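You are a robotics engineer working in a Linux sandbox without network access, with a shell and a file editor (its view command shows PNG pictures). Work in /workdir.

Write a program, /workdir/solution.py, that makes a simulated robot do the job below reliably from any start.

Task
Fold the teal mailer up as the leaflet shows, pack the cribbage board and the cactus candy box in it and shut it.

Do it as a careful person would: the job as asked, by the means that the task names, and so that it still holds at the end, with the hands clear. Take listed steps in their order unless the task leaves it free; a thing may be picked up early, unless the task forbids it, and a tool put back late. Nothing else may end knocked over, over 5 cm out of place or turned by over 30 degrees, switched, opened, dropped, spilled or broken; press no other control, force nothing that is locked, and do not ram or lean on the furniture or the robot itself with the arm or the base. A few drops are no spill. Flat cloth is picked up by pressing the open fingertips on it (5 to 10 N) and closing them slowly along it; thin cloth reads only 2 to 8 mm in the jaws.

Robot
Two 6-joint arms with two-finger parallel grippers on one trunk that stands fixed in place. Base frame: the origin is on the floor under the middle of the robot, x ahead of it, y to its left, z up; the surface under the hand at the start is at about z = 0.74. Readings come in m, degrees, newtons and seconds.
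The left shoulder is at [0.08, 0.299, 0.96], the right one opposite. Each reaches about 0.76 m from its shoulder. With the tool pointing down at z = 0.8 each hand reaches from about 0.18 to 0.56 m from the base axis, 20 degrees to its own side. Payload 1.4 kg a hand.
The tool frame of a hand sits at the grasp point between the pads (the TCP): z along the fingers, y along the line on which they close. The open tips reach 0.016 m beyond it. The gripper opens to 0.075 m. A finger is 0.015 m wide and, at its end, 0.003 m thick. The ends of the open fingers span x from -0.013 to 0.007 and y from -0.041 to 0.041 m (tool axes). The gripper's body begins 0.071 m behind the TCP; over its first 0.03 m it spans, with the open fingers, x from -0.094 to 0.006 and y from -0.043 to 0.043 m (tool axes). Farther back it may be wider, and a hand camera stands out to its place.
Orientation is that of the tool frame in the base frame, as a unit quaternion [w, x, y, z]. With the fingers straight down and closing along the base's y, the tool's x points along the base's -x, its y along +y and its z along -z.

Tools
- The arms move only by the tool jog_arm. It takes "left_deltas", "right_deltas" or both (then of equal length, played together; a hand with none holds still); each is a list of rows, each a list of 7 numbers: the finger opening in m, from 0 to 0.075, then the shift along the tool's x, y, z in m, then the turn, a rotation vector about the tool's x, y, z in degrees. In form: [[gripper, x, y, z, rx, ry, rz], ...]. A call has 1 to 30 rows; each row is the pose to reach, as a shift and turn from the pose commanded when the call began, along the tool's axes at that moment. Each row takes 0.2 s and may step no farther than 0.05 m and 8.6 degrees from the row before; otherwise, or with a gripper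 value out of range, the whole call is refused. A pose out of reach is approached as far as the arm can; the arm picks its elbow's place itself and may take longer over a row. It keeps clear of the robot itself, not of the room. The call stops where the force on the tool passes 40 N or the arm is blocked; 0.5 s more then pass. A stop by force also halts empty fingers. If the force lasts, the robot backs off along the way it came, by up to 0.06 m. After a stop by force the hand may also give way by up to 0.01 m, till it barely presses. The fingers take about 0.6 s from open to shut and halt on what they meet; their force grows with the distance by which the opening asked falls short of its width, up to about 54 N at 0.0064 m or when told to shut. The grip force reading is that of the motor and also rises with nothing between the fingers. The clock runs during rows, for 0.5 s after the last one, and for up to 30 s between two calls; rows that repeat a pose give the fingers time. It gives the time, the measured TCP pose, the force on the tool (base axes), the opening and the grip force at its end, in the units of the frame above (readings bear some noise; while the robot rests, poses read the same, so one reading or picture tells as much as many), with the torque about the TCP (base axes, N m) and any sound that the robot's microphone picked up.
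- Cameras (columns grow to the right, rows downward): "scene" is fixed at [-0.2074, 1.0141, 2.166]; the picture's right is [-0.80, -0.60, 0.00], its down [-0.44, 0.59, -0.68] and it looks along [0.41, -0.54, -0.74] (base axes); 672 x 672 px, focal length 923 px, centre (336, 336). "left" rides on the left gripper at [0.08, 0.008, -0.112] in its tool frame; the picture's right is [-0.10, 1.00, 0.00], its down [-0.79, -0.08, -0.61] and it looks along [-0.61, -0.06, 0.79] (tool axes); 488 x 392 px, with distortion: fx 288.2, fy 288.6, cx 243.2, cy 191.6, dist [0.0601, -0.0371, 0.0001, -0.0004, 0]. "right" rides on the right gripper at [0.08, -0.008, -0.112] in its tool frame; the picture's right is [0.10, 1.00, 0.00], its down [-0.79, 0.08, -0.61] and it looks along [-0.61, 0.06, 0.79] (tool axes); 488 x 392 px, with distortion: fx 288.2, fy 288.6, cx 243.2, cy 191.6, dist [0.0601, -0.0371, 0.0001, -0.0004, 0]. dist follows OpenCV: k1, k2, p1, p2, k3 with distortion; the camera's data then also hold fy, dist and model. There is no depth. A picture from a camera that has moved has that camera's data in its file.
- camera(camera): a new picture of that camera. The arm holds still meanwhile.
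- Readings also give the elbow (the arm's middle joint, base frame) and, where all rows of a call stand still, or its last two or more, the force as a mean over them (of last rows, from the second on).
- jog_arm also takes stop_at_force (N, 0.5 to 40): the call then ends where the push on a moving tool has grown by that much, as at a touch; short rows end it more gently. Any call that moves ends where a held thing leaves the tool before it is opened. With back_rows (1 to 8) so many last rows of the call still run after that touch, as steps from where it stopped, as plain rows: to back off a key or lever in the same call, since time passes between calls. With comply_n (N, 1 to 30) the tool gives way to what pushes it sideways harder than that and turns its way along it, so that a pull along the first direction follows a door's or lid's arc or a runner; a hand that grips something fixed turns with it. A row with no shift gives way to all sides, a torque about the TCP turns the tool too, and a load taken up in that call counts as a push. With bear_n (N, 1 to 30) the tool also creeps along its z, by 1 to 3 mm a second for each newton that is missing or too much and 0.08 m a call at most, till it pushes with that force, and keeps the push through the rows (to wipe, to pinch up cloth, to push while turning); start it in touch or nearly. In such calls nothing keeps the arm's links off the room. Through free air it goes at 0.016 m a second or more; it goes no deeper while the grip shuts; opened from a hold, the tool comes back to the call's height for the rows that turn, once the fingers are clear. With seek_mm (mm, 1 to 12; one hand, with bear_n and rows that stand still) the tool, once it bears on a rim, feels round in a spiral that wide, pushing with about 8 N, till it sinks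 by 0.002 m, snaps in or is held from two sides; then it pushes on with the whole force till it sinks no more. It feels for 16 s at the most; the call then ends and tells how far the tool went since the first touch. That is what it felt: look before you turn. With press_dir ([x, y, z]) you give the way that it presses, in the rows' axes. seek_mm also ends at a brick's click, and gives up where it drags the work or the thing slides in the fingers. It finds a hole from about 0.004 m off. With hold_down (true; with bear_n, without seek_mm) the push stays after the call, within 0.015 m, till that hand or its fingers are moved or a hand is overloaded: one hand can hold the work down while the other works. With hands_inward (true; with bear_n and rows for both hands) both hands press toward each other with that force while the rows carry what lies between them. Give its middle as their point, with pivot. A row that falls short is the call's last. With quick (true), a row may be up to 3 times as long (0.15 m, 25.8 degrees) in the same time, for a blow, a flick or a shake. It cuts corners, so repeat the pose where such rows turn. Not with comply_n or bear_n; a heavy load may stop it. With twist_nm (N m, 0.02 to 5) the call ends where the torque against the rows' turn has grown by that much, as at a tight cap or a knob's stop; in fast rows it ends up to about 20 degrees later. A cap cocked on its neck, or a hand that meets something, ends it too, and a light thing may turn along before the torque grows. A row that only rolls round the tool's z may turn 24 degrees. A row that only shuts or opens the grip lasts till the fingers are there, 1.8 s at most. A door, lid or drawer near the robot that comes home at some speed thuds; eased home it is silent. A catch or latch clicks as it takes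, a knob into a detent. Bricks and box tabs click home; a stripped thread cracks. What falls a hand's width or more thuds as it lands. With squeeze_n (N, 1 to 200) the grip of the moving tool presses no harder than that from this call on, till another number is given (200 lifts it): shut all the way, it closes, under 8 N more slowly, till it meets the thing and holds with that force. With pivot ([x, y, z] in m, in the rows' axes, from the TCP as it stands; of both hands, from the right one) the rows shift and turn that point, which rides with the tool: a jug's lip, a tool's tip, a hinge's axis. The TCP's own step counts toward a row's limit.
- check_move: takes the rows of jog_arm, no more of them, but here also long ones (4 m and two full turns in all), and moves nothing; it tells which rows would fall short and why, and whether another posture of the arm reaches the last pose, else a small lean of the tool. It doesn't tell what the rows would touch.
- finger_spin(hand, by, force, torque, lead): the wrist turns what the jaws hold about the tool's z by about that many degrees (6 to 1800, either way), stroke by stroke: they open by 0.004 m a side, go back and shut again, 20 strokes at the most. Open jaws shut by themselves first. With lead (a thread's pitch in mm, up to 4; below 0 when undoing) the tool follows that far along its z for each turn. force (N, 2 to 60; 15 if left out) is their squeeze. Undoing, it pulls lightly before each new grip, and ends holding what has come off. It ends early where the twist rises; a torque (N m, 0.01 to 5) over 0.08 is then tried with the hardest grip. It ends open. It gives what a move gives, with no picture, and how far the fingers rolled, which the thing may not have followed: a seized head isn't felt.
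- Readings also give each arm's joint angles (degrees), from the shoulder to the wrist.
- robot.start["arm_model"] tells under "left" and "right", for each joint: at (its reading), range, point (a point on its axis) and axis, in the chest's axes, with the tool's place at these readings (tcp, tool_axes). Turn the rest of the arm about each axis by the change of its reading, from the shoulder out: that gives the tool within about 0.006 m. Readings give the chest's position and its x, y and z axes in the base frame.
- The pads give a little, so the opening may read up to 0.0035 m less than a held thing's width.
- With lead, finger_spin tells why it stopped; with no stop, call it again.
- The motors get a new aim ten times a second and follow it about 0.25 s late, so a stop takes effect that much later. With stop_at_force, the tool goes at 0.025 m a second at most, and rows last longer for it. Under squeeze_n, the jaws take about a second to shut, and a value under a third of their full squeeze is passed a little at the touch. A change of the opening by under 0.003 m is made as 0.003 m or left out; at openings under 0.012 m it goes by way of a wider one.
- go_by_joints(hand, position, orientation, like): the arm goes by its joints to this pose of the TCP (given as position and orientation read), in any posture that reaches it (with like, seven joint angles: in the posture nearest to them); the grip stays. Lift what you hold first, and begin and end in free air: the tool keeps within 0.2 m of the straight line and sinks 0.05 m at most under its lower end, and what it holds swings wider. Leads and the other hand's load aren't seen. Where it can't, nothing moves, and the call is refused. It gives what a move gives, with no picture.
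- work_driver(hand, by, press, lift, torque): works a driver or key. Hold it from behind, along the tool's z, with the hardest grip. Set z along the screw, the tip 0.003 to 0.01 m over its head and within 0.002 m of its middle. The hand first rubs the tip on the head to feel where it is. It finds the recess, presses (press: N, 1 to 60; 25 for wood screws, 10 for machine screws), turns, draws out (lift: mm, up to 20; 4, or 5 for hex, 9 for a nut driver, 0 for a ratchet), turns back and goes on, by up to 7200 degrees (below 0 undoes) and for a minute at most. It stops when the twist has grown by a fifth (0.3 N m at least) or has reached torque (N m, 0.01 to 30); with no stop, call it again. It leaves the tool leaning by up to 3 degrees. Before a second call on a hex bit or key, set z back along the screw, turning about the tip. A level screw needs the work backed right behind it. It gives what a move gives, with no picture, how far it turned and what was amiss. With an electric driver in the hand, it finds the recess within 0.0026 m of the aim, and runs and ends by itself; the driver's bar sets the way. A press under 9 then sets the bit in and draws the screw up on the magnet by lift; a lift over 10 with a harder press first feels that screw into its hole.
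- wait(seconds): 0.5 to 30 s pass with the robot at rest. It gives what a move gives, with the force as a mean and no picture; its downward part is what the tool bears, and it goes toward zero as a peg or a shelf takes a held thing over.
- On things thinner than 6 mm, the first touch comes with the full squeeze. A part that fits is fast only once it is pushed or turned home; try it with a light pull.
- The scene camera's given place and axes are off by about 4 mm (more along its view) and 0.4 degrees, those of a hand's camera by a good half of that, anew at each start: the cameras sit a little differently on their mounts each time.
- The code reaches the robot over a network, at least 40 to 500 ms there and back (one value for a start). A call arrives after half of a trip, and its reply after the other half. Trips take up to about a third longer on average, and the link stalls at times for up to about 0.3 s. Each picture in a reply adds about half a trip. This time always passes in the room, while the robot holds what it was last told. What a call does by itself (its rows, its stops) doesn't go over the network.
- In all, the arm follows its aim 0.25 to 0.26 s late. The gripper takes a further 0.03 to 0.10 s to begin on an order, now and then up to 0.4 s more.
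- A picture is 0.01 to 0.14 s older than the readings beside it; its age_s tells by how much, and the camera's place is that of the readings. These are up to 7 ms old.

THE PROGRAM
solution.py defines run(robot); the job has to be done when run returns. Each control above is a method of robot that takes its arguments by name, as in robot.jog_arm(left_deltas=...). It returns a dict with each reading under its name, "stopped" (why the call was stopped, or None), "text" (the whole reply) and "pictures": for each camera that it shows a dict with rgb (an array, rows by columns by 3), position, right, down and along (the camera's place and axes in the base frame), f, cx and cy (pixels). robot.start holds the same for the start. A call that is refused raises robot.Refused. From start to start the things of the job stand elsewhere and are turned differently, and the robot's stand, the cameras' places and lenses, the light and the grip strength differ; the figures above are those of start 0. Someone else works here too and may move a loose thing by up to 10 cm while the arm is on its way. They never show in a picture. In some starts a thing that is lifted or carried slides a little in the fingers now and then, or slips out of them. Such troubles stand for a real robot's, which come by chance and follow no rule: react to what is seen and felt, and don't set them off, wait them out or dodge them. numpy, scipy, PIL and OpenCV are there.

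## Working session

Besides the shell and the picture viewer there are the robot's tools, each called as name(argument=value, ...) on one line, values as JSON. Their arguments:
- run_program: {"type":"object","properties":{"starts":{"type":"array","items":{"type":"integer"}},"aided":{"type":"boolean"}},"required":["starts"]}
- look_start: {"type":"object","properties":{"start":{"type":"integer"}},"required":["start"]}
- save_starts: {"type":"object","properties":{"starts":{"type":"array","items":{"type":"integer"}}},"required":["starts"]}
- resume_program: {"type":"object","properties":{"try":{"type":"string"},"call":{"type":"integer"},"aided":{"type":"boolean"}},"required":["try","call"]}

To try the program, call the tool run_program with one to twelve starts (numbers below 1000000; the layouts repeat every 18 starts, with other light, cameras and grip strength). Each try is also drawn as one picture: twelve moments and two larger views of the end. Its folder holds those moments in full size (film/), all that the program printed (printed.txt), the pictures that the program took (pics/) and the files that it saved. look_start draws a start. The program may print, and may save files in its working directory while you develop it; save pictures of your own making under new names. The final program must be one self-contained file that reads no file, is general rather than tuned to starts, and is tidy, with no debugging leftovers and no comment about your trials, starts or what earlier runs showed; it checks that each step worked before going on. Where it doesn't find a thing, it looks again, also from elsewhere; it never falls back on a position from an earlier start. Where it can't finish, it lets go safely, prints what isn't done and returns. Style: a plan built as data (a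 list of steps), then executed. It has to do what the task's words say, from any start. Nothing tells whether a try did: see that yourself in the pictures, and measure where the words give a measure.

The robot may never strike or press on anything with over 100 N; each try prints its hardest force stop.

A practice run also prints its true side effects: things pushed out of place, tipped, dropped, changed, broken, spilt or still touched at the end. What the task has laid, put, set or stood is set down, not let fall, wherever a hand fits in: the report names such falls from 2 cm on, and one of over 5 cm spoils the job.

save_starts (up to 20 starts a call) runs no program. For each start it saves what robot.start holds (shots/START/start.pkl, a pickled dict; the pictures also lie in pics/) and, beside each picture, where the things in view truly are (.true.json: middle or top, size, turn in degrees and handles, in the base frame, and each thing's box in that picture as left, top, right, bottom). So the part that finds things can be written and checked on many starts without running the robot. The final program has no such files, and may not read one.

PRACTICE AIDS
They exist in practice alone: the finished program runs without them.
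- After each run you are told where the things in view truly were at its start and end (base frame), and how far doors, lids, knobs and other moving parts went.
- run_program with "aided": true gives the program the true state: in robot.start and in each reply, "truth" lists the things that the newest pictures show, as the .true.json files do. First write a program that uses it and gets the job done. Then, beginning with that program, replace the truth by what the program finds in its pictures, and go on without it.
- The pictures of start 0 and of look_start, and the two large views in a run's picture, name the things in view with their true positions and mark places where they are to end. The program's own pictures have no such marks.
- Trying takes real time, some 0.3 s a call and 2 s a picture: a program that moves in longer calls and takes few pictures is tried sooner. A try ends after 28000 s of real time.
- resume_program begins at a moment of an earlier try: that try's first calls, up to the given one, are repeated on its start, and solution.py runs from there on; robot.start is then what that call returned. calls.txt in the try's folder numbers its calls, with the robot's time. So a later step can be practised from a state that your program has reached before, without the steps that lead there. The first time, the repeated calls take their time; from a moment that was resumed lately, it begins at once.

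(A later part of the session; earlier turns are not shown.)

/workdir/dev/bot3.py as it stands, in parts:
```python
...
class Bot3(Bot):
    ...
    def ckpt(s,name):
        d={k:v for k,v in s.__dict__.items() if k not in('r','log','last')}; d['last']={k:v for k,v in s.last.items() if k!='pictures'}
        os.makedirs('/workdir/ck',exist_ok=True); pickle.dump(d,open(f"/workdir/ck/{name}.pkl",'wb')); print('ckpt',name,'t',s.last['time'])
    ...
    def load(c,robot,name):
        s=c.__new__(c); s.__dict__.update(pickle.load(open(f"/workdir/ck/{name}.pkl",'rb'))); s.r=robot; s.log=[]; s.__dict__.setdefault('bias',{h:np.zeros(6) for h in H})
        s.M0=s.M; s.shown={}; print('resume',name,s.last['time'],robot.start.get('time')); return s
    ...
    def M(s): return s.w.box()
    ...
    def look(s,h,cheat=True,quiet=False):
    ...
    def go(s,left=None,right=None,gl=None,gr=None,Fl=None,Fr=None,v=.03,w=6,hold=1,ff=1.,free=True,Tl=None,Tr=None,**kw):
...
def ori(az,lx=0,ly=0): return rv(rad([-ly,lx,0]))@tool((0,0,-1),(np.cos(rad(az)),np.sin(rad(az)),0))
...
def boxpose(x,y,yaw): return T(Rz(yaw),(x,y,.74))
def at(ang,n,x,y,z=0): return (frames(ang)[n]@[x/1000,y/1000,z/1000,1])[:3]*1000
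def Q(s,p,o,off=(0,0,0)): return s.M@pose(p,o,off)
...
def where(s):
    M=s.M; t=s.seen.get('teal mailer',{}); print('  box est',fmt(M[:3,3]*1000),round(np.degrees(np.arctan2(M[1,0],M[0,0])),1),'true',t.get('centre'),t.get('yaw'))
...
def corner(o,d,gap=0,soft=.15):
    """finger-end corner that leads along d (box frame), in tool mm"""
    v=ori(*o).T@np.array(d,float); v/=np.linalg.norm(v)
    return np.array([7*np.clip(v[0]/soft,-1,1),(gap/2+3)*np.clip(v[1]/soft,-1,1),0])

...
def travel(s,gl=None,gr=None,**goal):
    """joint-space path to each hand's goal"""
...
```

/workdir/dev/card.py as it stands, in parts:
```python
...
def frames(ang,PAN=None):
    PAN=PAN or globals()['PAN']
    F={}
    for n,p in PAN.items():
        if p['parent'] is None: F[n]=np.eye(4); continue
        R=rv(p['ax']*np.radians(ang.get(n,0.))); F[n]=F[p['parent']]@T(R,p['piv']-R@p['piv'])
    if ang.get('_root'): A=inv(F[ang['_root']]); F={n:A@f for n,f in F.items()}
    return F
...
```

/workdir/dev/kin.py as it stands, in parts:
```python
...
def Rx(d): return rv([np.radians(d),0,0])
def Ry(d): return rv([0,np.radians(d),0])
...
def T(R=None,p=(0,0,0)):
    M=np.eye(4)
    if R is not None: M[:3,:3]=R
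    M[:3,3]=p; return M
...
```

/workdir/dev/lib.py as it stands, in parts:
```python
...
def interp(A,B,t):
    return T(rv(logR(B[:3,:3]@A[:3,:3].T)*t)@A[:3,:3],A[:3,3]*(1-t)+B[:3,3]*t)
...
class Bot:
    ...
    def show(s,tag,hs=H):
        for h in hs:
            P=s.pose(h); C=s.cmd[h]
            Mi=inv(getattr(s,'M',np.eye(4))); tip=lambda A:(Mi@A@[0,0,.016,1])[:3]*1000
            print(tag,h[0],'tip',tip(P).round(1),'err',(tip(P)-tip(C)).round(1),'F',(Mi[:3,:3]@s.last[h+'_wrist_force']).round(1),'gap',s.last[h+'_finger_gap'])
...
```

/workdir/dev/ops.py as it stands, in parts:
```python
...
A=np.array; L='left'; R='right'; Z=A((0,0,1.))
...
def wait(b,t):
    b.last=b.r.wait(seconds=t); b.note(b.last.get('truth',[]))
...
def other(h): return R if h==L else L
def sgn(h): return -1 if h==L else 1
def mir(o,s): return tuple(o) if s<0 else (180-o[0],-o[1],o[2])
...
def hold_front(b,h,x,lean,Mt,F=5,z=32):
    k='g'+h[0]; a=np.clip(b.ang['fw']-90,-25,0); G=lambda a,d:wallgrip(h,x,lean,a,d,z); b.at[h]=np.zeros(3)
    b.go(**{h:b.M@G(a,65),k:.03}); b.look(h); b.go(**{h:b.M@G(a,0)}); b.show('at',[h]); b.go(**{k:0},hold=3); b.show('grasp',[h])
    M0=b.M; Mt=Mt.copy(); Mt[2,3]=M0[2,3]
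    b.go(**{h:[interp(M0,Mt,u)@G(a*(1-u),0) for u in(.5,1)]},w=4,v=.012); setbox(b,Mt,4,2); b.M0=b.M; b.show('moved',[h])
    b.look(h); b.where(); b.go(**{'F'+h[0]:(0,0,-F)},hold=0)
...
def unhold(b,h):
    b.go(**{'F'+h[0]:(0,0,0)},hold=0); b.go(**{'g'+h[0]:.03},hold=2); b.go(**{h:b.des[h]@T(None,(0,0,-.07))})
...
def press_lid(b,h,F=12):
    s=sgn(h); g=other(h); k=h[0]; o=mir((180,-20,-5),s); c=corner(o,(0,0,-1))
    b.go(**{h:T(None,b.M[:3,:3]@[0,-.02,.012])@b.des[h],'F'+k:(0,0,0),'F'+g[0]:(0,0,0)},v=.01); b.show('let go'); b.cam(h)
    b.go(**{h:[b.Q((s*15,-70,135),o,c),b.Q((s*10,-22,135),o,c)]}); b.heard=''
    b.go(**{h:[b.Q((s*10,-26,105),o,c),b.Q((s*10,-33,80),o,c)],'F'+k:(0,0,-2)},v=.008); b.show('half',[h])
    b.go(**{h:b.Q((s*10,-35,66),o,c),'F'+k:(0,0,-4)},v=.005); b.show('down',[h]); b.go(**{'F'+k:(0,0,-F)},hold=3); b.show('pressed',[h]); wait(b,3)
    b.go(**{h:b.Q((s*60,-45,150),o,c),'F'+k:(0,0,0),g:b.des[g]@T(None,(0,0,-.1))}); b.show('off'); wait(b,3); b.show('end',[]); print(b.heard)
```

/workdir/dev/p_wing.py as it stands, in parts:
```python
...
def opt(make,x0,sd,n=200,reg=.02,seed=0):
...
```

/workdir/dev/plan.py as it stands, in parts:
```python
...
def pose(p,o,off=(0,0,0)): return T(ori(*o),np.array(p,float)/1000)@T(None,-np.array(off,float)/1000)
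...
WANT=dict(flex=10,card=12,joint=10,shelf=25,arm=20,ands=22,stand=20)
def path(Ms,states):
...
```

View /workdir/runs/082_start11/film/11_644s.png

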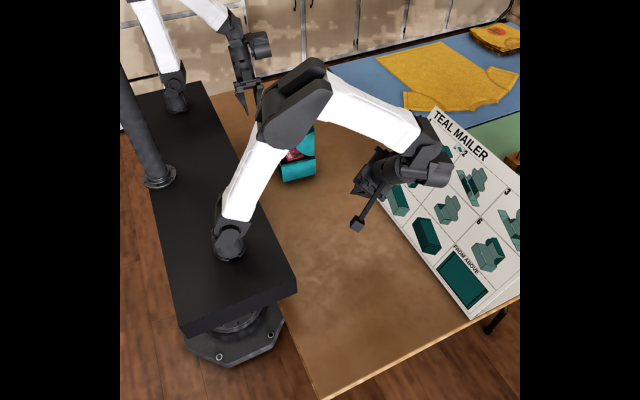

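```bash
cd /workdir; cat >> dev/ops.py <<'EOF'
def tilt_lid(b,h,top=50,lean=22,t=6):
    s=sgn(h); k=h[0]; b.at[h]=np.zeros(3)
    G=lambda l,tf,d=0:b.M@T(Rx(l+tf)@Ry(s*lean)@ori(180 if s<0 else 0),at(dict(bw=90,l=l,tf=tf),'tf',s*40,247,1.5)/1000)@T(None,(0,0,-d/1000))
    F=lambda l,a=2,n=.7:Rx(l)@A((0,-n,-a)); l0=b.ang['l']
    b.travel(**{h:G(l0,0,60),'g'+k:.04}); b.look(h); b.go(**{h:G(l0,0)}); b.go(**{'g'+k:0},hold=3); b.show('grasp',[h])
    for l,tf in((10,4),(22,8),(36,12),(top,14)):
        b.go(**{h:G(l,tf),'F'+k:F(l)},v=.012,w=4); b.show(f'l{l}',[h])
    wait(b,t); b.cam('scene')
    b.go(**{h:[G(38,8),G(25,0)],'F'+k:(0,0,0)},v=.012,w=4); b.show('back',[h]); b.go(**{'g'+k:.04},hold=2); b.go(**{h:G(25,0,60)}); b.show('free',[h]); b.look(h); b.where()
def fold_lid(b,h,top=88,t=10,sl=60):
    s=sgn(h); k=h[0]; b.at[h]=np.zeros(3)
    def P(l,out=0):
        ang=dict(bw=90,l=l); nz=frames(ang)['l'][:3,2]; o=mir((180,-15,np.interp(l,(20,90),(8,0))),s)
        return b.Q(at(ang,'l',s*10,114.6+sl,-out),o,corner(o,nz)),nz
    l0=b.ang['l']; b.travel(**{h:T(None,(0,0,.09))@P(l0,12)[0],'g'+k:0}); b.go(**{h:P(l0,12)[0]}); b.show('behind',[h])
    for ls in((30,40),(50,60),(70,80),(top,)):
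        b.go(**{h:[P(l)[0] for l in ls],'F'+k:[Rx(l)@A((0,-1,-.6))*np.interp(l,(25,45,90),(.5,2.5,3.5)) if l<57 else (0,0,-np.interp(l,(25,45,90),(.5,2.9,4))) for l in ls]},v=.008); b.show(f'l{ls[-1]}',[h])
    b.cam(h); wait(b,t); b.go(**{h:[P(70)[0],P(50,5)[0],P(35,25)[0]],'F'+k:(0,0,0)},v=.012); b.show('free',[h])
EOF
cat > solution.py <<'EOF'
import sys; sys.path.insert(0,'/workdir/dev')
from ops import *
@guarded
def run(robot):
    b=Bot3.load(robot,'t'); Q=b.Q
    hold_front(b,L,40,35,boxpose(.385,-.01,-80),z=40); unhold(b,L); b.look(L); b.where(); b.ckpt('t2')
    tilt_lid(b,L); b.ckpt('u'); fold_lid(b,L); b.ckpt('v')
EOF
```

```text
(no output)
```

resume_program(try="082_start11", call=367, aided=true)

```text
start 11: the program ran to its end; ended at 683 s after 25 calls; force stops 0; side effects: none; picture: runs/084_start11/film.png
truly, at the start (base frame, m): teal mailer middle [0.408, 0.015, 0.741], turned -99.0 degrees; cribbage board middle [0.529, 0.264, 0.748], turned 51.0 degrees; teal mailer inside top [0.412, 0.014, 0.743], turned -99.0 degrees; cactus candy box middle [0.23, -0.163, 0.749], turned 91.0 degrees; teal mailer right front ear middle [0.31, -0.079, 0.741], turned to -0.0 degrees (shut 90.0, open 0.0); teal mailer right outer wall middle [0.389, -0.104, 0.741], turned to -0.0 degrees (shut 90.0, open 0.0); teal mailer right wall top middle [0.383, -0.138, 0.741], turned to -0.0 degrees (shut 90.0, open 0.0); teal mailer right inner wall middle [0.378, -0.172, 0.741], turned to -0.0 degrees (shut 90.0, open 0.0); teal mailer front wall middle [0.326, 0.028, 0.741], turned to 0.0 degrees (shut 90.0, open 0.0); teal mailer right back ear middle [0.471, -0.104, 0.741], turned to 0.0 degrees (shut 90.0, open 0.0); teal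 mailer back wall middle [0.49, 0.001, 0.741], turned to -0.0 degrees (shut 90.0, open 0.0); teal mailer left front ear middle [0.344, 0.134, 0.741], turned to -0.0 degrees (shut 90.0, open 0.0); teal mailer right lid wing middle [0.554, -0.11, 0.741], turned to 0.0 degrees (shut 90.0, open 0.0); teal mailer left outer wall middle [0.427, 0.133, 0.741], turned to -0.0 degrees (shut 90.0, open 0.0); teal mailer lid middle [0.57, -0.011, 0.741], turned to -0.0 degrees (shut 90.0, open 0.0); teal mailer left back ear middle [0.505, 0.108, 0.741], turned to 0.0 degrees (shut 90.0, open 0.0)
truly, at the end (base frame, m): teal mailer middle [0.384, -0.014, 0.741], turned -79.0 degrees; cribbage board middle [0.386, -0.012, 0.751], turned -79.0 degrees; teal mailer inside top [0.388, -0.014, 0.743], turned -79.0 degrees; cactus candy box middle [0.386, -0.006, 0.769], turned 102.0 degrees; teal mailer tuck flap middle [0.381, -0.015, 0.921], turned to -0.2 degrees (shut 90.0, open 0.0); teal mailer left lid wing middle [0.378, 0.062, 0.84], turned to 91.3 degrees (shut 90.0, open 0.0); teal mailer lid middle [0.413, -0.009, 0.85], turned to 23.5 degrees (shut 90.0, open 0.0); teal mailer left wall top middle [0.368, 0.069, 0.805], turned to 86.4 degrees (shut 90.0, open 0.0); teal mailer right lid wing middle [0.407, -0.088, 0.84], turned to 89.9 degrees (shut 90.0, open 0.0); teal mailer left inner wall middle [0.368, 0.066, 0.774], turned to 92.9 degrees (shut 90.0, open 0.0); teal mailer left outer wall middle [0.367, 0.073, 0.773], turned to 89.6 degrees (shut 90.0, open 0.0); teal mailer front wall middle [0.333, -0.024, 0.773], turned to 90.3 degrees (shut 90.0, open 0.0); teal mailer right wall top middle [0.4, -0.098, 0.805], turned to 86.2 degrees (shut 90.0, open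 0.0); teal mailer back wall middle [0.434, -0.005, 0.773], turned to 91.0 degrees (shut 90.0, open 0.0); teal mailer right front ear middle [0.372, -0.103, 0.771], turned to 89.5 degrees (shut 90.0, open 0.0); teal mailer right outer wall middle [0.401, -0.101, 0.773], turned to 89.6 degrees (shut 90.0, open 0.0)
truly, parts that move: teal mailer right front ear turns from 90 (shut) to 0 (open) degrees: -0 at the start, -0 to 89.5 on the way, 89.5 at the end; teal mailer right outer wall turns from 90 (shut) to 0 (open) degrees: -0 at the start, -0 to 89.6 on the way, 89.6 at the end; teal mailer right wall top turns from 90 (shut) to 0 (open) degrees: -0 at the start, -0 to 86.4 on the way, 86.2 at the end; teal mailer right inner wall turns from 90 (shut) to 0 (open) degrees: -0 at the start, -0 to 93.1 on the way, 93.1 at the end; teal mailer front wall turns from 90 (shut) to 0 (open) degrees: 0 at the start, 0 to 90.3 on the way, 90.3 at the end; teal mailer right back ear turns from 90 (shut) to 0 (open) degrees: 0 at the start, 0 to 89.5 on the way, 89.5 at the end; teal mailer back wall turns from 90 (shut) to 0 (open) degrees: -0 at the start, -0 to 91.2 on the way, 91 at the end; teal mailer left front ear turns from 90 (shut) to 0 (open) degrees: -0 at the start, -0 to 89.5 on the way, 89.5 at the end
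resume t 644.2 644.4
  look41 l 77/198 chi2 [-1.3 0.0 0.0] 
   warn larm=12(tf)
at |l[-40.2 -53.3 40.4] e[-0.2 -1.7 -1.1] F[-1 0 -0] g30.5/0 bw=89 fw=90 lfe=89 liw=93 llw=91 low=90 lwt=86 rbe=89 rfe=89 riw=93 rlw=90 row=90 rwt=86
grasp |l[-40.3 -54.1 39.1] e[-0.3 -2.5 -2.4] F[-1 -0 2] g2.5/53 
   warn larm=-2(tf)
moved |l[-38.3 -53.6 40.2] e[1.7 -2.0 -1.2] F[-1 0 -1] g2.5/54 
  look42 l 44/106 chi3 [-1.8 1.7 -1.3] 
  box est [383.7 -12.2 740.0] -80.2 true [0.384, -0.01, 0.742] -80.0
  look43 l 84/215 chi7 [1.8 -1.2 1.1] 
  box est [384.2 -10.7 740.0] -80.1 true [0.384, -0.01, 0.741] -80.0
ckpt t2 t 656.8
  look44 l 46/154 chi6 [-0.5 -2.8 0.1] 
grasp |l[-39.5 54.3 193.6] e[0.5 1.4 -3.4] F[-1 -0 2] g2.2/53 |M[3 6 2] 1 t0 
l10 |l[-39.7 27.1 190.8] e[0.3 0.9 -3.7] F[-1 1 2] g2.2/53 |M[3 5 2] 1 t0 bw=91 l=9 tf=3
l22 |l[-40.8 -1.0 181.5] e[-0.8 1.3 -3.8] F[-1 1 2] g2.2/52 |M[3 4 2] 2 t0 l=20 tf=8
l36 |l[-40.8 -30.9 163.0] e[-0.8 0.6 -4.1] F[-0 -0 2] g2.2/53 l=36 tf=10
l50 |l[-40.1 -53.0 138.0] e[-0.1 1.3 -4.9] F[-0 -0 1] g2.2/53 |M[4 4 2] 1 t1 l=51
back |l[-40.3 -6.2 181.3] e[-0.3 -1.8 -3.3] F[-1 -1 -0] g2.2/53 l=24 tf=-0
free |l[-60.3 -26.5 237.8] e[2.2 1.5 2.8] F[0 -0 -0] g40.0/0 
  look45 l 32/121 chi4 [-0.7 1.0 -1.2] 
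  box est [385.0 -10.9 740.0] -80.0 true [0.384, -0.014, 0.741] -79.0
ckpt u t 682.4
   no IK left 0.044 [ 36.  67.   2.  88.  75. -45.]
ABORT
```

```bash
cd /workdir; cat > dev/p_close2.py <<'EOF'
from p_wing import *
import plan
plan.WANT['joint']=16; plan.WANT['card']=10; plan.WANT['shelf']=35
def fp(h,l,tf,roll,g,lean,x,r=35):
    s=ops.sgn(h); ang=dict(base,l=l,tf=tf,llw=90,rlw=90)
    return ang,T(Rx(roll)@Ry(s*lean)@ori(180 if s<0 else 0),at(ang,'tf',s*x,214+r,-1)/1000)@T(None,(0,s*(g/2+1.5)/1000,0)),frames(ang)['tf'][:3,2]
def close(h):
    s=ops.sgn(h); g=ops.other(h)
    def make(x):
        st=[]
        for k,(l,tf,roll,gap,F) in enumerate(((0,0,0,0,0.1),(48,12,60,42,1),(68,12,12,42,1.5),(86,22,0,42,3),(82,65,0,42,3),(53,102,6,42,4),(62,115,10,42,4))):
            ang,G,nz=fp(h,l,tf,roll,gap,x[0],x[1]); hs={h:(G,max(gap,11),F*nz)}
            if k>=3: o=ops.mir(x[2:5],-s); hs[g]=(pose((s*x[5],53,35),o,corner(o,(0,-1,0))),0,(0,-2,0))
            st.append((ang,hs))
        return st
    return make
if __name__=='__main__':
    h=sys.argv[1]; s=ops.sgn(h)
    for p,x0 in(((385,-10,-90-s*10),[22,20,175,-28,8,20]),((375,s*30,-90-s*22),[22,20,200,-35,8,20]),((380,0,-90),[22,20,150,-35,8,20])):
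        print(h,end=' '); opt(close(h),list(p)+x0,[15,40,15,8,5,25,10,10,5],200)
EOF
cd dev; export OMP_NUM_THREADS=1; (python3 p_close2.py left & python3 p_close2.py right; wait)
```

```text
left [359, 22, -93, 15, 26, 198, -28, 19, 16] 8.5 lcard=-2(f+0/tf@1) ljoint=15(J4@0) lshelf=19(@1) rcard=10(f+1/bw@3) rjoint=19(J3@3) hands=18(aa@5)
right [367, 4, -101, 13, 18, 251, -52, 14, 21] 8.3 rcard=-2(f-0/tf@1) rjoint=13(J4@0) rshelf=29(@1) lcard=10(f-1/bw@3) ljoint=21(J3@3) lstand=18(@3) hands=21(aa@5)
right [366, 27, -99, 14, 11, 257, -49, 13, 21] 8.46 rcard=-2(f-0/tf@1) rjoint=10(J4@0) rshelf=28(@1) lcard=10(f-1/bw@3) hands=18(aa@5)
left [366, 41, -91, 12, 19, 204, -37, 19, 21] 8.34 lcard=-2(f+0/tf@1) ljoint=12(J4@0) lshelf=28(@1) rcard=9(f+1/bw@3) rjoint=16(J3@3) hands=18(aa@5)
right [365, -18, -79, 13, 21, 185, -27, 19, 14] 8.69 rcard=-2(f-0/tf@1) rjoint=7(J4@0) rshelf=24(@1) lcard=9(f-1/bw@3) hands=16(aa@5)
left [372, 53, -92, 15, 23, 183, -36, 20, 18] 8.35 lcard=-2(f+0/tf@1) ljoint=15(J4@0) lshelf=30(@1) rcard=9(f+1/bw@3) rjoint=16(J3@3) hands=25(aa@5)
```

```bash
cd /workdir; cat >> dev/ops.py <<'EOF'
def close2(b,h,lean=16,x=24,r=35):
    s=sgn(h); k=h[0]; g=other(h); b.at[h]=np.zeros(3)
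    def G(l,tf,roll,gap,d=0):
        ang=dict(bw=90,l=l,tf=tf); u=np.clip((l+tf-roll)/60,0,1)
        return b.M@T(Rx(roll)@Ry(s*lean)@ori(180 if s<0 else 0),at(ang,'tf',s*x,214+r,0)/1000)@T(None,A((5*u*s*s*-1*0,s*(gap/2+1.5+1.5*u),-d-2*u))/1000)
    def run(keys,**kw):
        b.go(**{h:[G(*key[:4]) for key in keys],'g'+k:[key[3]/1000 for key in keys],'F'+k:[key[4]*(Rx(key[5])@A((0,0,-1.))) for key in keys]},**kw); b.show('lid%d/%d'%keys[-1][:2],[h],(0,-s*keys[-1][3]/2,0))
    l0=b.ang['l']
    b.travel(**{h:G(l0,0,l0,0,50),'g'+k:.04}); b.look(h); b.go(**{h:G(l0,0,l0,0)}); b.go(**{'g'+k:0},hold=3); b.show('grasp',[h])
    run([(10,4,14,0,2,-10),(22,8,30,0,2,3),(36,12,48,0,2,17),(48,12,60,0,2,29)],v=.012,w=4)
    run([(49,12,60,20,1.2,-10),(50,12,58,42,1.2,-10)],v=.004,hold=2)
    run([(57,12,35,42,1.3,-10),(68,12,12,42,1.4,-5)],v=.012,w=4)
    run([(80,12,3,42,1.5,0),(86,22,0,42,3,15)],v=.008); b.cam(h)
    o=mir((183,-36,20),-s); B=lambda y,z:b.Q((-s*18,y,z),o,corner(o,(0,-1,0))); b.at[g]=np.zeros(3)
    b.travel(**{g:B(90,90),'g'+g[0]:0}); b.look(g); b.go(**{g:B(62,35)}); b.go(**{g:B(52,35)},v=.005,free=False); b.show('stop',[g]); b.ckpt('u')
    run([(85,42,0,42,3.2,28),(83,58,0,42,3.4,42),(80,72,0,42,3.6,58)],v=.008); b.cam(h)
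    b.go(**{'F'+g[0]:(0,-2.5,0)},hold=0)
    run([(70,85,2,42,3.7,72),(60,95,4,42,3.8,78)],v=.008); run([(50,105,6,42,4,80)],v=.008); b.cam(h); run([(50,118,8,42,4,82)],v=.006); b.cam(h); run([(64,114,10,42,4,80)],v=.006); b.cam(h); b.cam('scene')
EOF
cat > solution.py <<'EOF'
import sys; sys.path.insert(0,'/workdir/dev')
from ops import *
@guarded
def run(robot):
    b=Bot3.load(robot,'t'); Q=b.Q
    hold_front(b,L,40,35,boxpose(.372,.05,-92),z=40); unhold(b,L); b.look(L); b.where(); b.ckpt('t2')
    close2(b,L); b.ckpt('v'); press_lid(b,L)
EOF
```

```text
(no output)
```

resume_program(try="082_start11", call=367, aided=true)

```text
start 11: the program ran to its end; ended at 657 s after 11 calls; force stops 0; side effects: none; picture: runs/085_start11/film.png
truly, at the start (base frame, m): teal mailer middle [0.408, 0.015, 0.741], turned -99.0 degrees; cribbage board middle [0.529, 0.264, 0.748], turned 51.0 degrees; teal mailer inside top [0.412, 0.014, 0.743], turned -99.0 degrees; cactus candy box middle [0.23, -0.163, 0.749], turned 91.0 degrees; teal mailer right front ear middle [0.31, -0.079, 0.741], turned to -0.0 degrees (shut 90.0, open 0.0); teal mailer right outer wall middle [0.389, -0.104, 0.741], turned to -0.0 degrees (shut 90.0, open 0.0); teal mailer right wall top middle [0.383, -0.138, 0.741], turned to -0.0 degrees (shut 90.0, open 0.0); teal mailer right inner wall middle [0.378, -0.172, 0.741], turned to -0.0 degrees (shut 90.0, open 0.0); teal mailer front wall middle [0.326, 0.028, 0.741], turned to 0.0 degrees (shut 90.0, open 0.0); teal mailer right back ear middle [0.471, -0.104, 0.741], turned to 0.0 degrees (shut 90.0, open 0.0); teal mailer back wall middle [0.49, 0.001, 0.741], turned to -0.0 degrees (shut 90.0, open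 0.0); teal mailer left front ear middle [0.344, 0.134, 0.741], turned to -0.0 degrees (shut 90.0, open 0.0); teal mailer right lid wing middle [0.554, -0.11, 0.741], turned to 0.0 degrees (shut 90.0, open 0.0); teal mailer left outer wall middle [0.427, 0.133, 0.741], turned to -0.0 degrees (shut 90.0, open 0.0); teal mailer lid middle [0.57, -0.011, 0.741], turned to -0.0 degrees (shut 90.0, open 0.0); teal mailer left back ear middle [0.505, 0.108, 0.741], turned to 0.0 degrees (shut 90.0, open 0.0)
truly, at the end (base frame, m): teal mailer middle [0.372, 0.051, 0.741], turned -92.0 degrees; cactus candy box middle [0.378, 0.056, 0.769], turned 89.0 degrees; teal mailer left wall top middle [0.376, 0.136, 0.805], turned to 86.3 degrees (shut 90.0, open 0.0); teal mailer left lid wing middle [0.406, 0.126, 0.855], turned to 91.2 degrees (shut 90.0, open 0.0); teal mailer left front ear middle [0.347, 0.137, 0.771], turned to 89.4 degrees (shut 90.0, open 0.0); teal mailer left inner wall middle [0.376, 0.132, 0.774], turned to 93.0 degrees (shut 90.0, open 0.0); teal mailer left outer wall middle [0.376, 0.14, 0.773], turned to 89.6 degrees (shut 90.0, open 0.0); teal mailer front wall middle [0.321, 0.053, 0.773], turned to 90.2 degrees (shut 90.0, open 0.0); teal mailer lid middle [0.426, 0.049, 0.854], turned to -0.7 degrees (shut 90.0, open 0.0); teal mailer back wall middle [0.424, 0.049, 0.773], turned to 89.4 degrees (shut 90.0, open 0.0); teal mailer tuck flap middle [0.427, 0.049, 0.932], turned to 0.2 degrees (shut 90.0, open 0.0); teal mailer right lid wing middle [0.399, -0.027, 0.855], turned to 90.1 degrees (shut 90.0, open 0.0); teal mailer right wall top middle [0.369, -0.034, 0.805], turned to 86.4 degrees (shut 90.0, open 0.0); teal mailer right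 front ear middle [0.34, -0.033, 0.771], turned to 89.4 degrees (shut 90.0, open 0.0); teal mailer right inner wall middle [0.369, -0.03, 0.774], turned to 93.0 degrees (shut 90.0, open 0.0); teal mailer right outer wall middle [0.369, -0.037, 0.773], turned to 89.6 degrees (shut 90.0, open 0.0)
truly, parts that move: teal mailer right front ear turns from 90 (shut) to 0 (open) degrees: -0 at the start, -0 to 89.5 on the way, 89.4 at the end; teal mailer right outer wall turns from 90 (shut) to 0 (open) degrees: -0 at the start, -0 to 89.6 on the way, 89.6 at the end; teal mailer right wall top turns from 90 (shut) to 0 (open) degrees: -0 at the start, -0 to 86.4 on the way, 86.4 at the end; teal mailer right inner wall turns from 90 (shut) to 0 (open) degrees: -0 at the start, -0 to 93 on the way, 93 at the end; teal mailer front wall turns from 90 (shut) to 0 (open) degrees: 0 at the start, 0 to 90.3 on the way, 90.2 at the end; teal mailer right back ear turns from 90 (shut) to 0 (open) degrees: 0 at the start, 0 to 89.4 on the way, 89.4 at the end; teal mailer back wall turns from 90 (shut) to 0 (open) degrees: -0 at the start, -0 to 89.4 on the way, 89.4 at the end; teal mailer left front ear turns from 90 (shut) to 0 (open) degrees: -0 at the start, -0 to 89.5 on the way, 89.4 at the end
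resume t 644.2 644.4
  look41 l 76/200 chi3 [-1.3 -0.1 -0.0] 
   warn larm=11(tf)
at |l[-40.0 -54.1 39.5] e[-0.0 -2.5 -2.0] F[-1 -0 0] g30.5/0 bw=89 fw=90 lfe=89 liw=93 llw=91 low=90 lwt=86 rbe=89 rfe=89 riw=93 rlw=90 row=90 rwt=86
grasp |l[-39.8 -53.9 39.2] e[0.2 -2.3 -2.3] F[-2 -1 1] g2.5/53 
   warn larm=1(tf)
moved |l[-37.7 -53.2 40.3] e[2.3 -1.7 -1.2] F[0 -2 -1] g2.5/53 |M[1 -2 2] -0 t1 
  look42 l 41/107 chi1 [-1.5 1.3 -0.5] 
  box est [370.8 48.6 740.0] -91.9 true [0.37, 0.049, 0.742] -92.0
   warn larm=7(tf)
  look43 l 85/215 chi10 [1.9 -2.6 0.6] 
  box est [372.1 50.3 740.0] -92.1 true [0.372, 0.051, 0.741] -92.0
ckpt t2 t 656.4
   no IK left 0.025 [ 28.  40.  44.  88.  76. -64.]
ABORT
```

```bash
cd /workdir; python3 - <<'EOF'
s=open('dev/ops.py').read()
s=s.replace("b.travel(**{h:G(l0,0,l0,0,50),'g'+k:.04}); b.look(h); b.go(**{h:G(l0,0,l0,0)})","b.travel(**{h:G(l0,0,l0+18,0,42),'g'+k:.045}); b.look(h); b.go(**{h:G(l0,0,l0+7,0)})")
open('dev/ops.py','w').write(s)
EOF
cat > solution.py <<'EOF'
import sys; sys.path.insert(0,'/workdir/dev')
from ops import *
@guarded
def run(robot):
    b=Bot3.load(robot,'t2'); Q=b.Q
    close2(b,L); b.ckpt('v'); press_lid(b,L)
EOF
tail -3 runs/085_start11/calls.txt
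```

```text
376 655.0 s jog_arm
377 656.4 s jog_arm
378 656.5 s camera
```

resume_program(try="085_start11", call=378, aided=true)

```text
start 11: the program ran to its end; ended at 675 s after 9 calls; force stops 0; side effects: prize box flap is still touched; picture: runs/086_start11/film.png
truly, at the start (base frame, m): teal mailer middle [0.408, 0.015, 0.741], turned -99.0 degrees; cribbage board middle [0.529, 0.264, 0.748], turned 51.0 degrees; teal mailer inside top [0.412, 0.014, 0.743], turned -99.0 degrees; cactus candy box middle [0.23, -0.163, 0.749], turned 91.0 degrees; teal mailer right front ear middle [0.31, -0.079, 0.741], turned to -0.0 degrees (shut 90.0, open 0.0); teal mailer right outer wall middle [0.389, -0.104, 0.741], turned to -0.0 degrees (shut 90.0, open 0.0); teal mailer right wall top middle [0.383, -0.138, 0.741], turned to -0.0 degrees (shut 90.0, open 0.0); teal mailer right inner wall middle [0.378, -0.172, 0.741], turned to -0.0 degrees (shut 90.0, open 0.0); teal mailer front wall middle [0.326, 0.028, 0.741], turned to 0.0 degrees (shut 90.0, open 0.0); teal mailer right back ear middle [0.471, -0.104, 0.741], turned to 0.0 degrees (shut 90.0, open 0.0); teal mailer back wall middle [0.49, 0.001, 0.741], turned to -0.0 degrees (shut 90.0, open 0.0); teal mailer left front ear middle [0.344, 0.134, 0.741], turned to -0.0 degrees (shut 90.0, open 0.0); teal mailer right lid wing middle [0.554, -0.11, 0.741], turned to 0.0 degrees (shut 90.0, open 0.0); teal mailer left outer wall middle [0.427, 0.133, 0.741], turned to -0.0 degrees (shut 90.0, open 0.0); teal mailer lid middle [0.57, -0.011, 0.741], turned to -0.0 degrees (shut 90.0, open 0.0); teal mailer left back ear middle [0.505, 0.108, 0.741], turned to 0.0 degrees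 (shut 90.0, open 0.0)
truly, at the end (base frame, m): teal mailer middle [0.386, 0.043, 0.761], turned -92.0 degrees; teal mailer tuck flap middle [0.291, 0.047, 0.79], turned to 4.3 degrees (shut 90.0, open 0.0); teal mailer front wall middle [0.327, 0.046, 0.77], turned to 90.2 degrees (shut 90.0, open 0.0); teal mailer left front ear middle [0.352, 0.13, 0.778], turned to 89.5 degrees (shut 90.0, open 0.0); teal mailer lid middle [0.363, 0.044, 0.82], turned to 87.9 degrees (shut 90.0, open 0.0); teal mailer left wall top middle [0.366, 0.129, 0.819], turned to 86.3 degrees (shut 90.0, open 0.0); teal mailer left lid wing middle [0.374, 0.12, 0.798], turned to 91.2 degrees (shut 90.0, open 0.0); teal mailer left inner wall middle [0.378, 0.125, 0.791], turned to 93.0 degrees (shut 90.0, open 0.0); teal mailer left outer wall middle [0.378, 0.132, 0.79], turned to 89.6 degrees (shut 90.0, open 0.0); teal mailer right lid wing middle [0.368, -0.033, 0.798], turned to 89.9 degrees (shut 90.0, open 0.0); teal mailer right wall top middle [0.36, -0.041, 0.819], turned to 86.1 degrees (shut 90.0, open 0.0); teal mailer right inner wall middle [0.371, -0.038, 0.791], turned to 93.2 degrees (shut 90.0, open 0.0); teal mailer back wall middle [0.422, 0.042, 0.809], turned to 91.2 degrees (shut 90.0, open 0.0); teal mailer right outer wall middle [0.371, -0.045, 0.79], turned to 89.6 degrees (shut 90.0, open 0.0); mailer leaflet middle [0.589, -0.425, 0.873], turned -90.0 degrees
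truly, parts that move: teal mailer right front ear turns from 90 (shut) to 0 (open) degrees: -0 at the start, -0 to 89.5 on the way, 89.5 at the end; teal mailer right outer wall turns from 90 (shut) to 0 (open) degrees: -0 at the start, -0 to 89.6 on the way, 89.6 at the end; teal mailer right wall top turns from 90 (shut) to 0 (open) degrees: -0 at the start, -0 to 86.4 on the way, 86.1 at the end; teal mailer right inner wall turns from 90 (shut) to 0 (open) degrees: -0 at the start, -0 to 93.2 on the way, 93.2 at the end; teal mailer front wall turns from 90 (shut) to 0 (open) degrees: 0 at the start, 0 to 90.3 on the way, 90.2 at the end; teal mailer right back ear turns from 90 (shut) to 0 (open) degrees: 0 at the start, 0 to 89.4 on the way, 89.4 at the end; teal mailer back wall turns from 90 (shut) to 0 (open) degrees: -0 at the start, -0 to 91.2 on the way, 91.2 at the end; teal mailer left front ear turns from 90 (shut) to 0 (open) degrees: -0 at the start, -0 to 89.5 on the way, 89.5 at the end
resume t2 656.4 656.5
  look44 l 42/188 chi2 [0.0 0.0 0.0] BAD
grasp |l[-22.2 59.5 208.4] e[1.8 6.4 9.6] F[-0 -0 3] g2.0/50 |M[4 14 2] 0 t0 bw=90 fw=90 lfe=90 liw=93 llw=91 lwt=86 rbe=89 riw=93 rlw=90 rwt=86 tf=8
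lid48/12 |l[-21.7 -55.5 137.3] e[2.3 -2.8 -11.4] F[0 1 3] g2.0/51 |M[7 19 1] 0 t0 bw=91 l=58 rfe=90 tf=-1
lid50/12 |l[-27.2 -63.1 124.3] e[-3.2 -7.3 -20.6] F[0 1 2] g41.7/1 |M[7 19 2] 0 t0 l=64 tf=3
lid68/12 |l[-27.8 -91.2 93.4] e[-3.3 -13.0 -17.3] F[-1 0 1] g41.7/0 |M[7 17 13] 0 t13 l=73
lid86/22 |l[-27.7 -95.6 47.7] e[-3.2 -11.2 -16.4] F[-0 -2 2] g41.7/0 |M[7 14 21] 0 t22 l=88
   no IK right 0.01 [ 29.  84.   2.  88.  47. -55.]
ABORT
```

```bash
cd /workdir; cat runs/086_start11/calls.txt | tail -10; ls runs/086_start11/pics | tail -4; cat dev/mont.py
```

```text
378 656.5 s camera
379 658.7 s jog_arm
380 658.9 s camera
381 660.3 s jog_arm
382 662.1 s jog_arm
383 666.1 s jog_arm
384 668.9 s jog_arm
385 672.3 s jog_arm
386 674.6 s jog_arm
387 674.7 s camera
443_left.json
443_left.png
450_left.json
450_left.png
import sys,glob,os
from PIL import Image,ImageDraw
def mont(files,out,cols=3,scale=1.0):
    ims=[Image.open(f).convert('RGB') for f in files]
    w=int(488*scale);h=int(392*scale)
    if all(i.size[0]==i.size[1] for i in ims): h=w
    W=Image.new('RGB',(w*cols,h*((len(ims)+cols-1)//cols)))
    for k,(i,f) in enumerate(zip(ims,files)):
        s=min(w/i.size[0],h/i.size[1]); i=i.resize((int(i.size[0]*s),int(i.size[1]*s)),Image.LANCZOS)
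        ImageDraw.Draw(i).text((3,3),os.path.basename(f)[:-4],fill=(255,255,0))
        W.paste(i,(w*(k%cols),h*(k//cols)))
    W.save(out)
if __name__=='__main__':
    # mont.py run first last cols scale [pattern]
    d=sorted(glob.glob(f'/workdir/runs/{sys.argv[1]}*'))[-1]
    a,b=int(sys.argv[2]),int(sys.argv[3])
    pat=sys.argv[6] if len(sys.argv)>6 else ''
    fs=[f for f in sorted(glob.glob(d+'/pics/*.png')) if a<=int(os.path.basename(f).split('_')[0])<=b and pat in os.path.basename(f)]
    print(len(fs),[os.path.basename(f)[:-4] for f in fs])
    mont(fs,'/workdir/pics/m.png',int(sys.argv[4]),float(sys.argv[5]))
```

View /workdir/runs/086_start11/fit044.png

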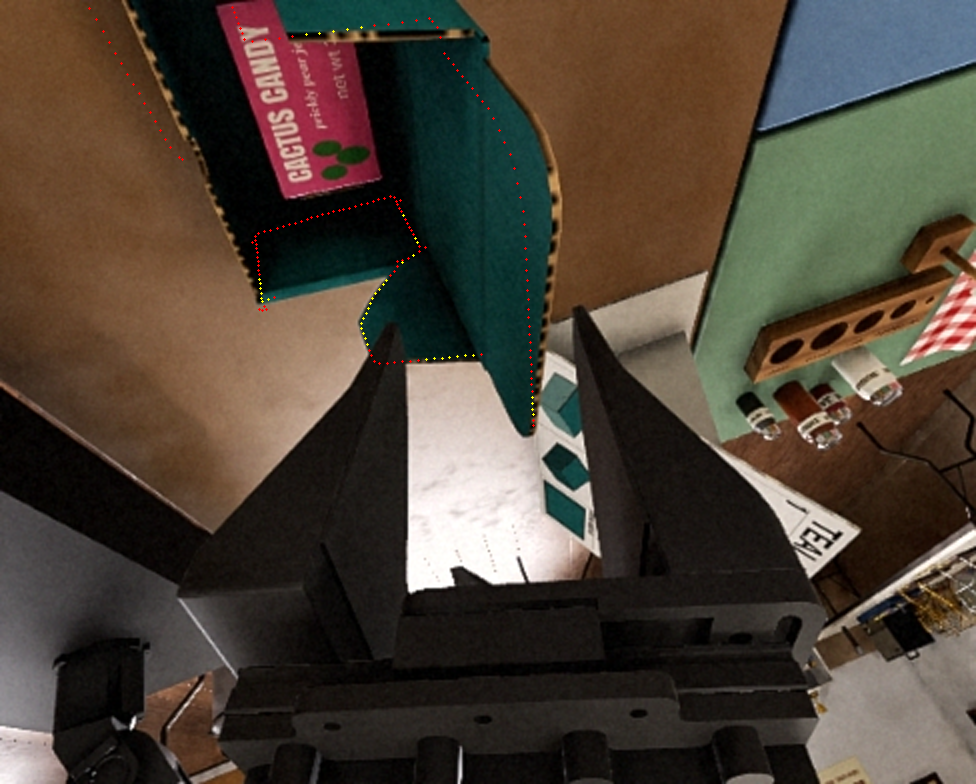

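```bash
cd /workdir; cat > dev/p_close2.py <<'EOF'
from p_wing import *
import plan
plan.WANT['joint']=14; plan.WANT['card']=9; plan.WANT['shelf']=32; plan.WANT['ands']=28
def close(h):
    s=ops.sgn(h); g=ops.other(h); An=lambda l,tf:dict(base,l=l,tf=tf,llw=90,rlw=90)
    def make(x):
        st=[]; gr=lambda l,tf,roll,d=0:T(Rx(roll)@Ry(s*x[0])@ori(180 if s<0 else 0),at(An(l,tf),'tf',s*30,247,1.5)/1000)@T(None,(0,0,-d/1000))
        def on(l,tf,n,xx,y,o,F): nz=frames(An(l,tf))[n][:3,2]; return (pose(at(An(l,tf),n,xx,y),o,corner(o,nz)),0,F*nz)
        oL=lambda u:ops.mir((x[1],x[2],x[3]*(1-u)+x[4]*u),s); oR=ops.mir(x[5:8],-s); oB=ops.mir(x[8:11],-s)
        st.append((An(0,0),{h:(gr(0,0,18,42),45,(0,0,0))})); st.append((An(0,7),{h:(gr(0,7,7),16,(0,0,0))}))
        st.append((An(48,12),{h:(gr(48,12,60),16,(0,0,-1)),g:on(48,12,'l',-s*30,165,oR,1)}))
        for tf,u in((0,0),(50,.4),(88,1)): st.append((An(88,tf),{h:on(88,tf,'tf',s*25,249,oL(u),3.5),g:on(88,tf,'l',-s*30,165,oR,8)}))
        for l,tf,u in((55,48,0),(85,55,.4),(53,102,.8),(62,115,1)): st.append((An(l,tf),{h:on(l,tf,'tf',s*18,249,oL(u),3.5),g:(pose((s*10,53,52),oB,corner(oB,(0,-1,0))),0,(0,-2,0))}))
        return st
    return make
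if __name__=='__main__':
    h=sys.argv[1]; s=ops.sgn(h)
    for p in((372,-s*50,-90),(370,0,-90-s*8)):
        print(h,end=' '); opt(close(h),list(p)+[15,180,-25,-5,-18,180,-28,8,183,-36,18],[12,35,12,6,20,8,6,6,20,8,6,20,8,6],230)
EOF
cd dev; export OMP_NUM_THREADS=1; time (python3 p_close2.py left & python3 p_close2.py right; wait)
```

```text
right [372, -50, -91, 15, 166, -26, -7, -22, 186, -28, 8, 179, -36, 20] 0.0 rcard=10(f-1/fw@5) ljoint=15(J3@6) lstand=23(@6) hands=28(aa@3)
left [365, 33, -90, 15, 175, -26, -7, -22, 188, -29, 10, 183, -40, 19] 0.0 lcard=10(f+1/fw@5) lshelf=43(@2) hands=26(hh@5)
right [369, 10, -96, 13, 175, -25, -9, -22, 187, -26, 10, 189, -39, 18] 0.0 rcard=10(f-1/fw@5) hands=27(hh@5)
left [366, 15, -84, 12, 162, -23, -7, -21, 184, -27, 10, 181, -42, 17] 0.0 lcard=10(f+1/fw@5) hands=33(hh@5)
real	1m43.033s
user	2m48.829s
sys	0m7.498s
```

```bash
cd /workdir; python3 - <<'EOF'
s=open('dev/ops.py').read()
s=s[:s.index('def close2(')]
s+='''def on_top(b,h,l,tf,n,x,y,o,out=0):
    ang=dict(bw=90,l=l,tf=tf); nz=frames(ang)[n][:3,2]; o=mir(o,sgn(h))
    return b.Q(at(ang,n,sgn(h)*x,y,-out),o,corner(o,nz))
def push(a,F): return F*(Rx(a)@A((0,0,-1.)))
def crease_top(b,h):
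    s=sgn(h); k=h[0]; g=other(h); j=g[0]; b.at[h]=np.zeros(3); b.at[g]=np.zeros(3); l0=b.ang['l']
    G=lambda l,tf,roll,d=0:b.M@T(Rx(roll)@Ry(s*14)@ori(180 if s<0 else 0),at(dict(bw=90,l=l,tf=tf),'tf',s*30,247,1.5)/1000)@T(None,(0,0,-d/1000))
    b.go(**{h:[b.Q((s*110,-55,160),mir((180,-25,-15),s)),b.Q((s*60,-15,232),mir((180,-15,-20),s)),G(l0,0,l0+18,42)],'g'+k:.045}); b.look(h); b.go(**{h:G(l0,0,l0+7)}); b.go(**{'g'+k:0},hold=3); b.show('grasp',[h])
    keys=[(10,6,-10),(22,9,3),(36,12,17),(48,12,29)]
    b.go(**{h:[G(l,tf,l+tf) for l,tf,a in keys],'F'+k:[push(-a,2) for l,tf,a in keys]},v=.012,w=4); b.show('tilted',[h])
    oR=(186,-28,10); P=lambda l,out=0:on_top(b,g,l,0,'l',30,165,oR,out)
    b.travel(**{g:b.M@T(None,(-s*.08,0,.03))@inv(b.M)@P(48,20),'g'+j:0}); b.go(**{g:P(48,15)}); b.look(g); b.go(**{g:P(50),'F'+j:push(-30,1)},v=.005); b.show('on lid')
    b.go(**{'g'+k:.04,'F'+k:(0,0,0)},hold=2); b.go(**{h:[G(50,5,58,35),b.Q((s*70,-100,150),mir((170,-25,-15),s))]}); b.show('let go')
    b.go(**{g:[P(l) for l in(60,70,80,88)],'F'+j:[push(a,F) for a,F in((-15,3),(-8,3.7),(0,4),(0,5))]},v=.008); b.go(**{'F'+j:(0,0,-8)}); b.show('lid down',[g])
    O=lambda u:(170,-25,-7-15*u); W=lambda tf,u,out=0:on_top(b,h,88,tf,'tf',25,249,O(u),out)
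    b.go(**{h:W(0,0,30),'g'+k:0}); b.look(h); b.ckpt('u0')
    for keys in([(0,0,0),(20,.15,3)],[(35,.3,3.3),(50,.45,3.5)],[(70,.7,3.7),(88,1,4.5)]):
        b.go(**{h:[W(tf,u) for tf,u,F in keys],'F'+k:[push(tf*.8,F) for tf,u,F in keys]},v=.008); b.show('flap%d'%keys[-1][0],H)
    b.cam(h); wait(b,8)
    b.go(**{h:[W(60,.7,5),W(30,.5,25),b.Q((s*60,-110,150),mir(O(.3),s))],'F'+k:(0,0,0)},v=.015)
    b.go(**{g:[P(70),P(52),P(40,20)],'F'+j:(0,0,0)},v=.012); b.show('released')
def tuck(b,h):
    s=sgn(h); k=h[0]; g=other(h); j=g[0]; o=mir((182,-41,18),-s); B=lambda y,z:b.Q((s*10,y,z),o,corner(o,(0,-1,0)))
    b.go(**{g:B(85,100)}); b.look(g); b.go(**{g:B(62,52)}); b.go(**{g:B(53,52)},v=.005,free=False); b.show('stop',[g])
    O=lambda u:(170,-25,-7-15*u); W=lambda l,tf,u,out=0:on_top(b,h,l,tf,'tf',15,249,O(u),out)
    def run(keys,**kw):
        b.go(**{h:[W(*key[:3]) for key in keys],'F'+k:[push(key[4],key[3]) for key in keys]},**kw); b.show('lid%d/%d'%keys[-1][:2],H)
    b.go(**{h:W(b.ang['l'],b.ang['tf'],0,20)}); b.look(h); b.ckpt('u')
    run([(55,50,0,0,0),(70,55,.2,1,25),(80,65,.4,2.5,50)],v=.008); b.go(**{'F'+j:(0,-2,0)},hold=0)
    run([(76,80,.6,3.2,68),(68,90,.7,3.6,78)],v=.008); b.cam(h)
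    run([(58,98,.8,3.8,80),(50,106,.8,4,82)],v=.008); b.cam(h); run([(50,118,.9,4,82)],v=.006); b.cam(h); run([(64,114,1,4,80)],v=.006); b.cam(h); b.cam('scene')
'''
open('dev/ops.py','w').write(s)
EOF
cat > solution.py <<'EOF'
import sys; sys.path.insert(0,'/workdir/dev')
from ops import *
@guarded
def run(robot):
    b=Bot3.load(robot,'t2'); Q=b.Q
    crease_top(b,L); tuck(b,L); b.ckpt('v'); press_lid(b,L)
EOF
```

```text
(no output)
```

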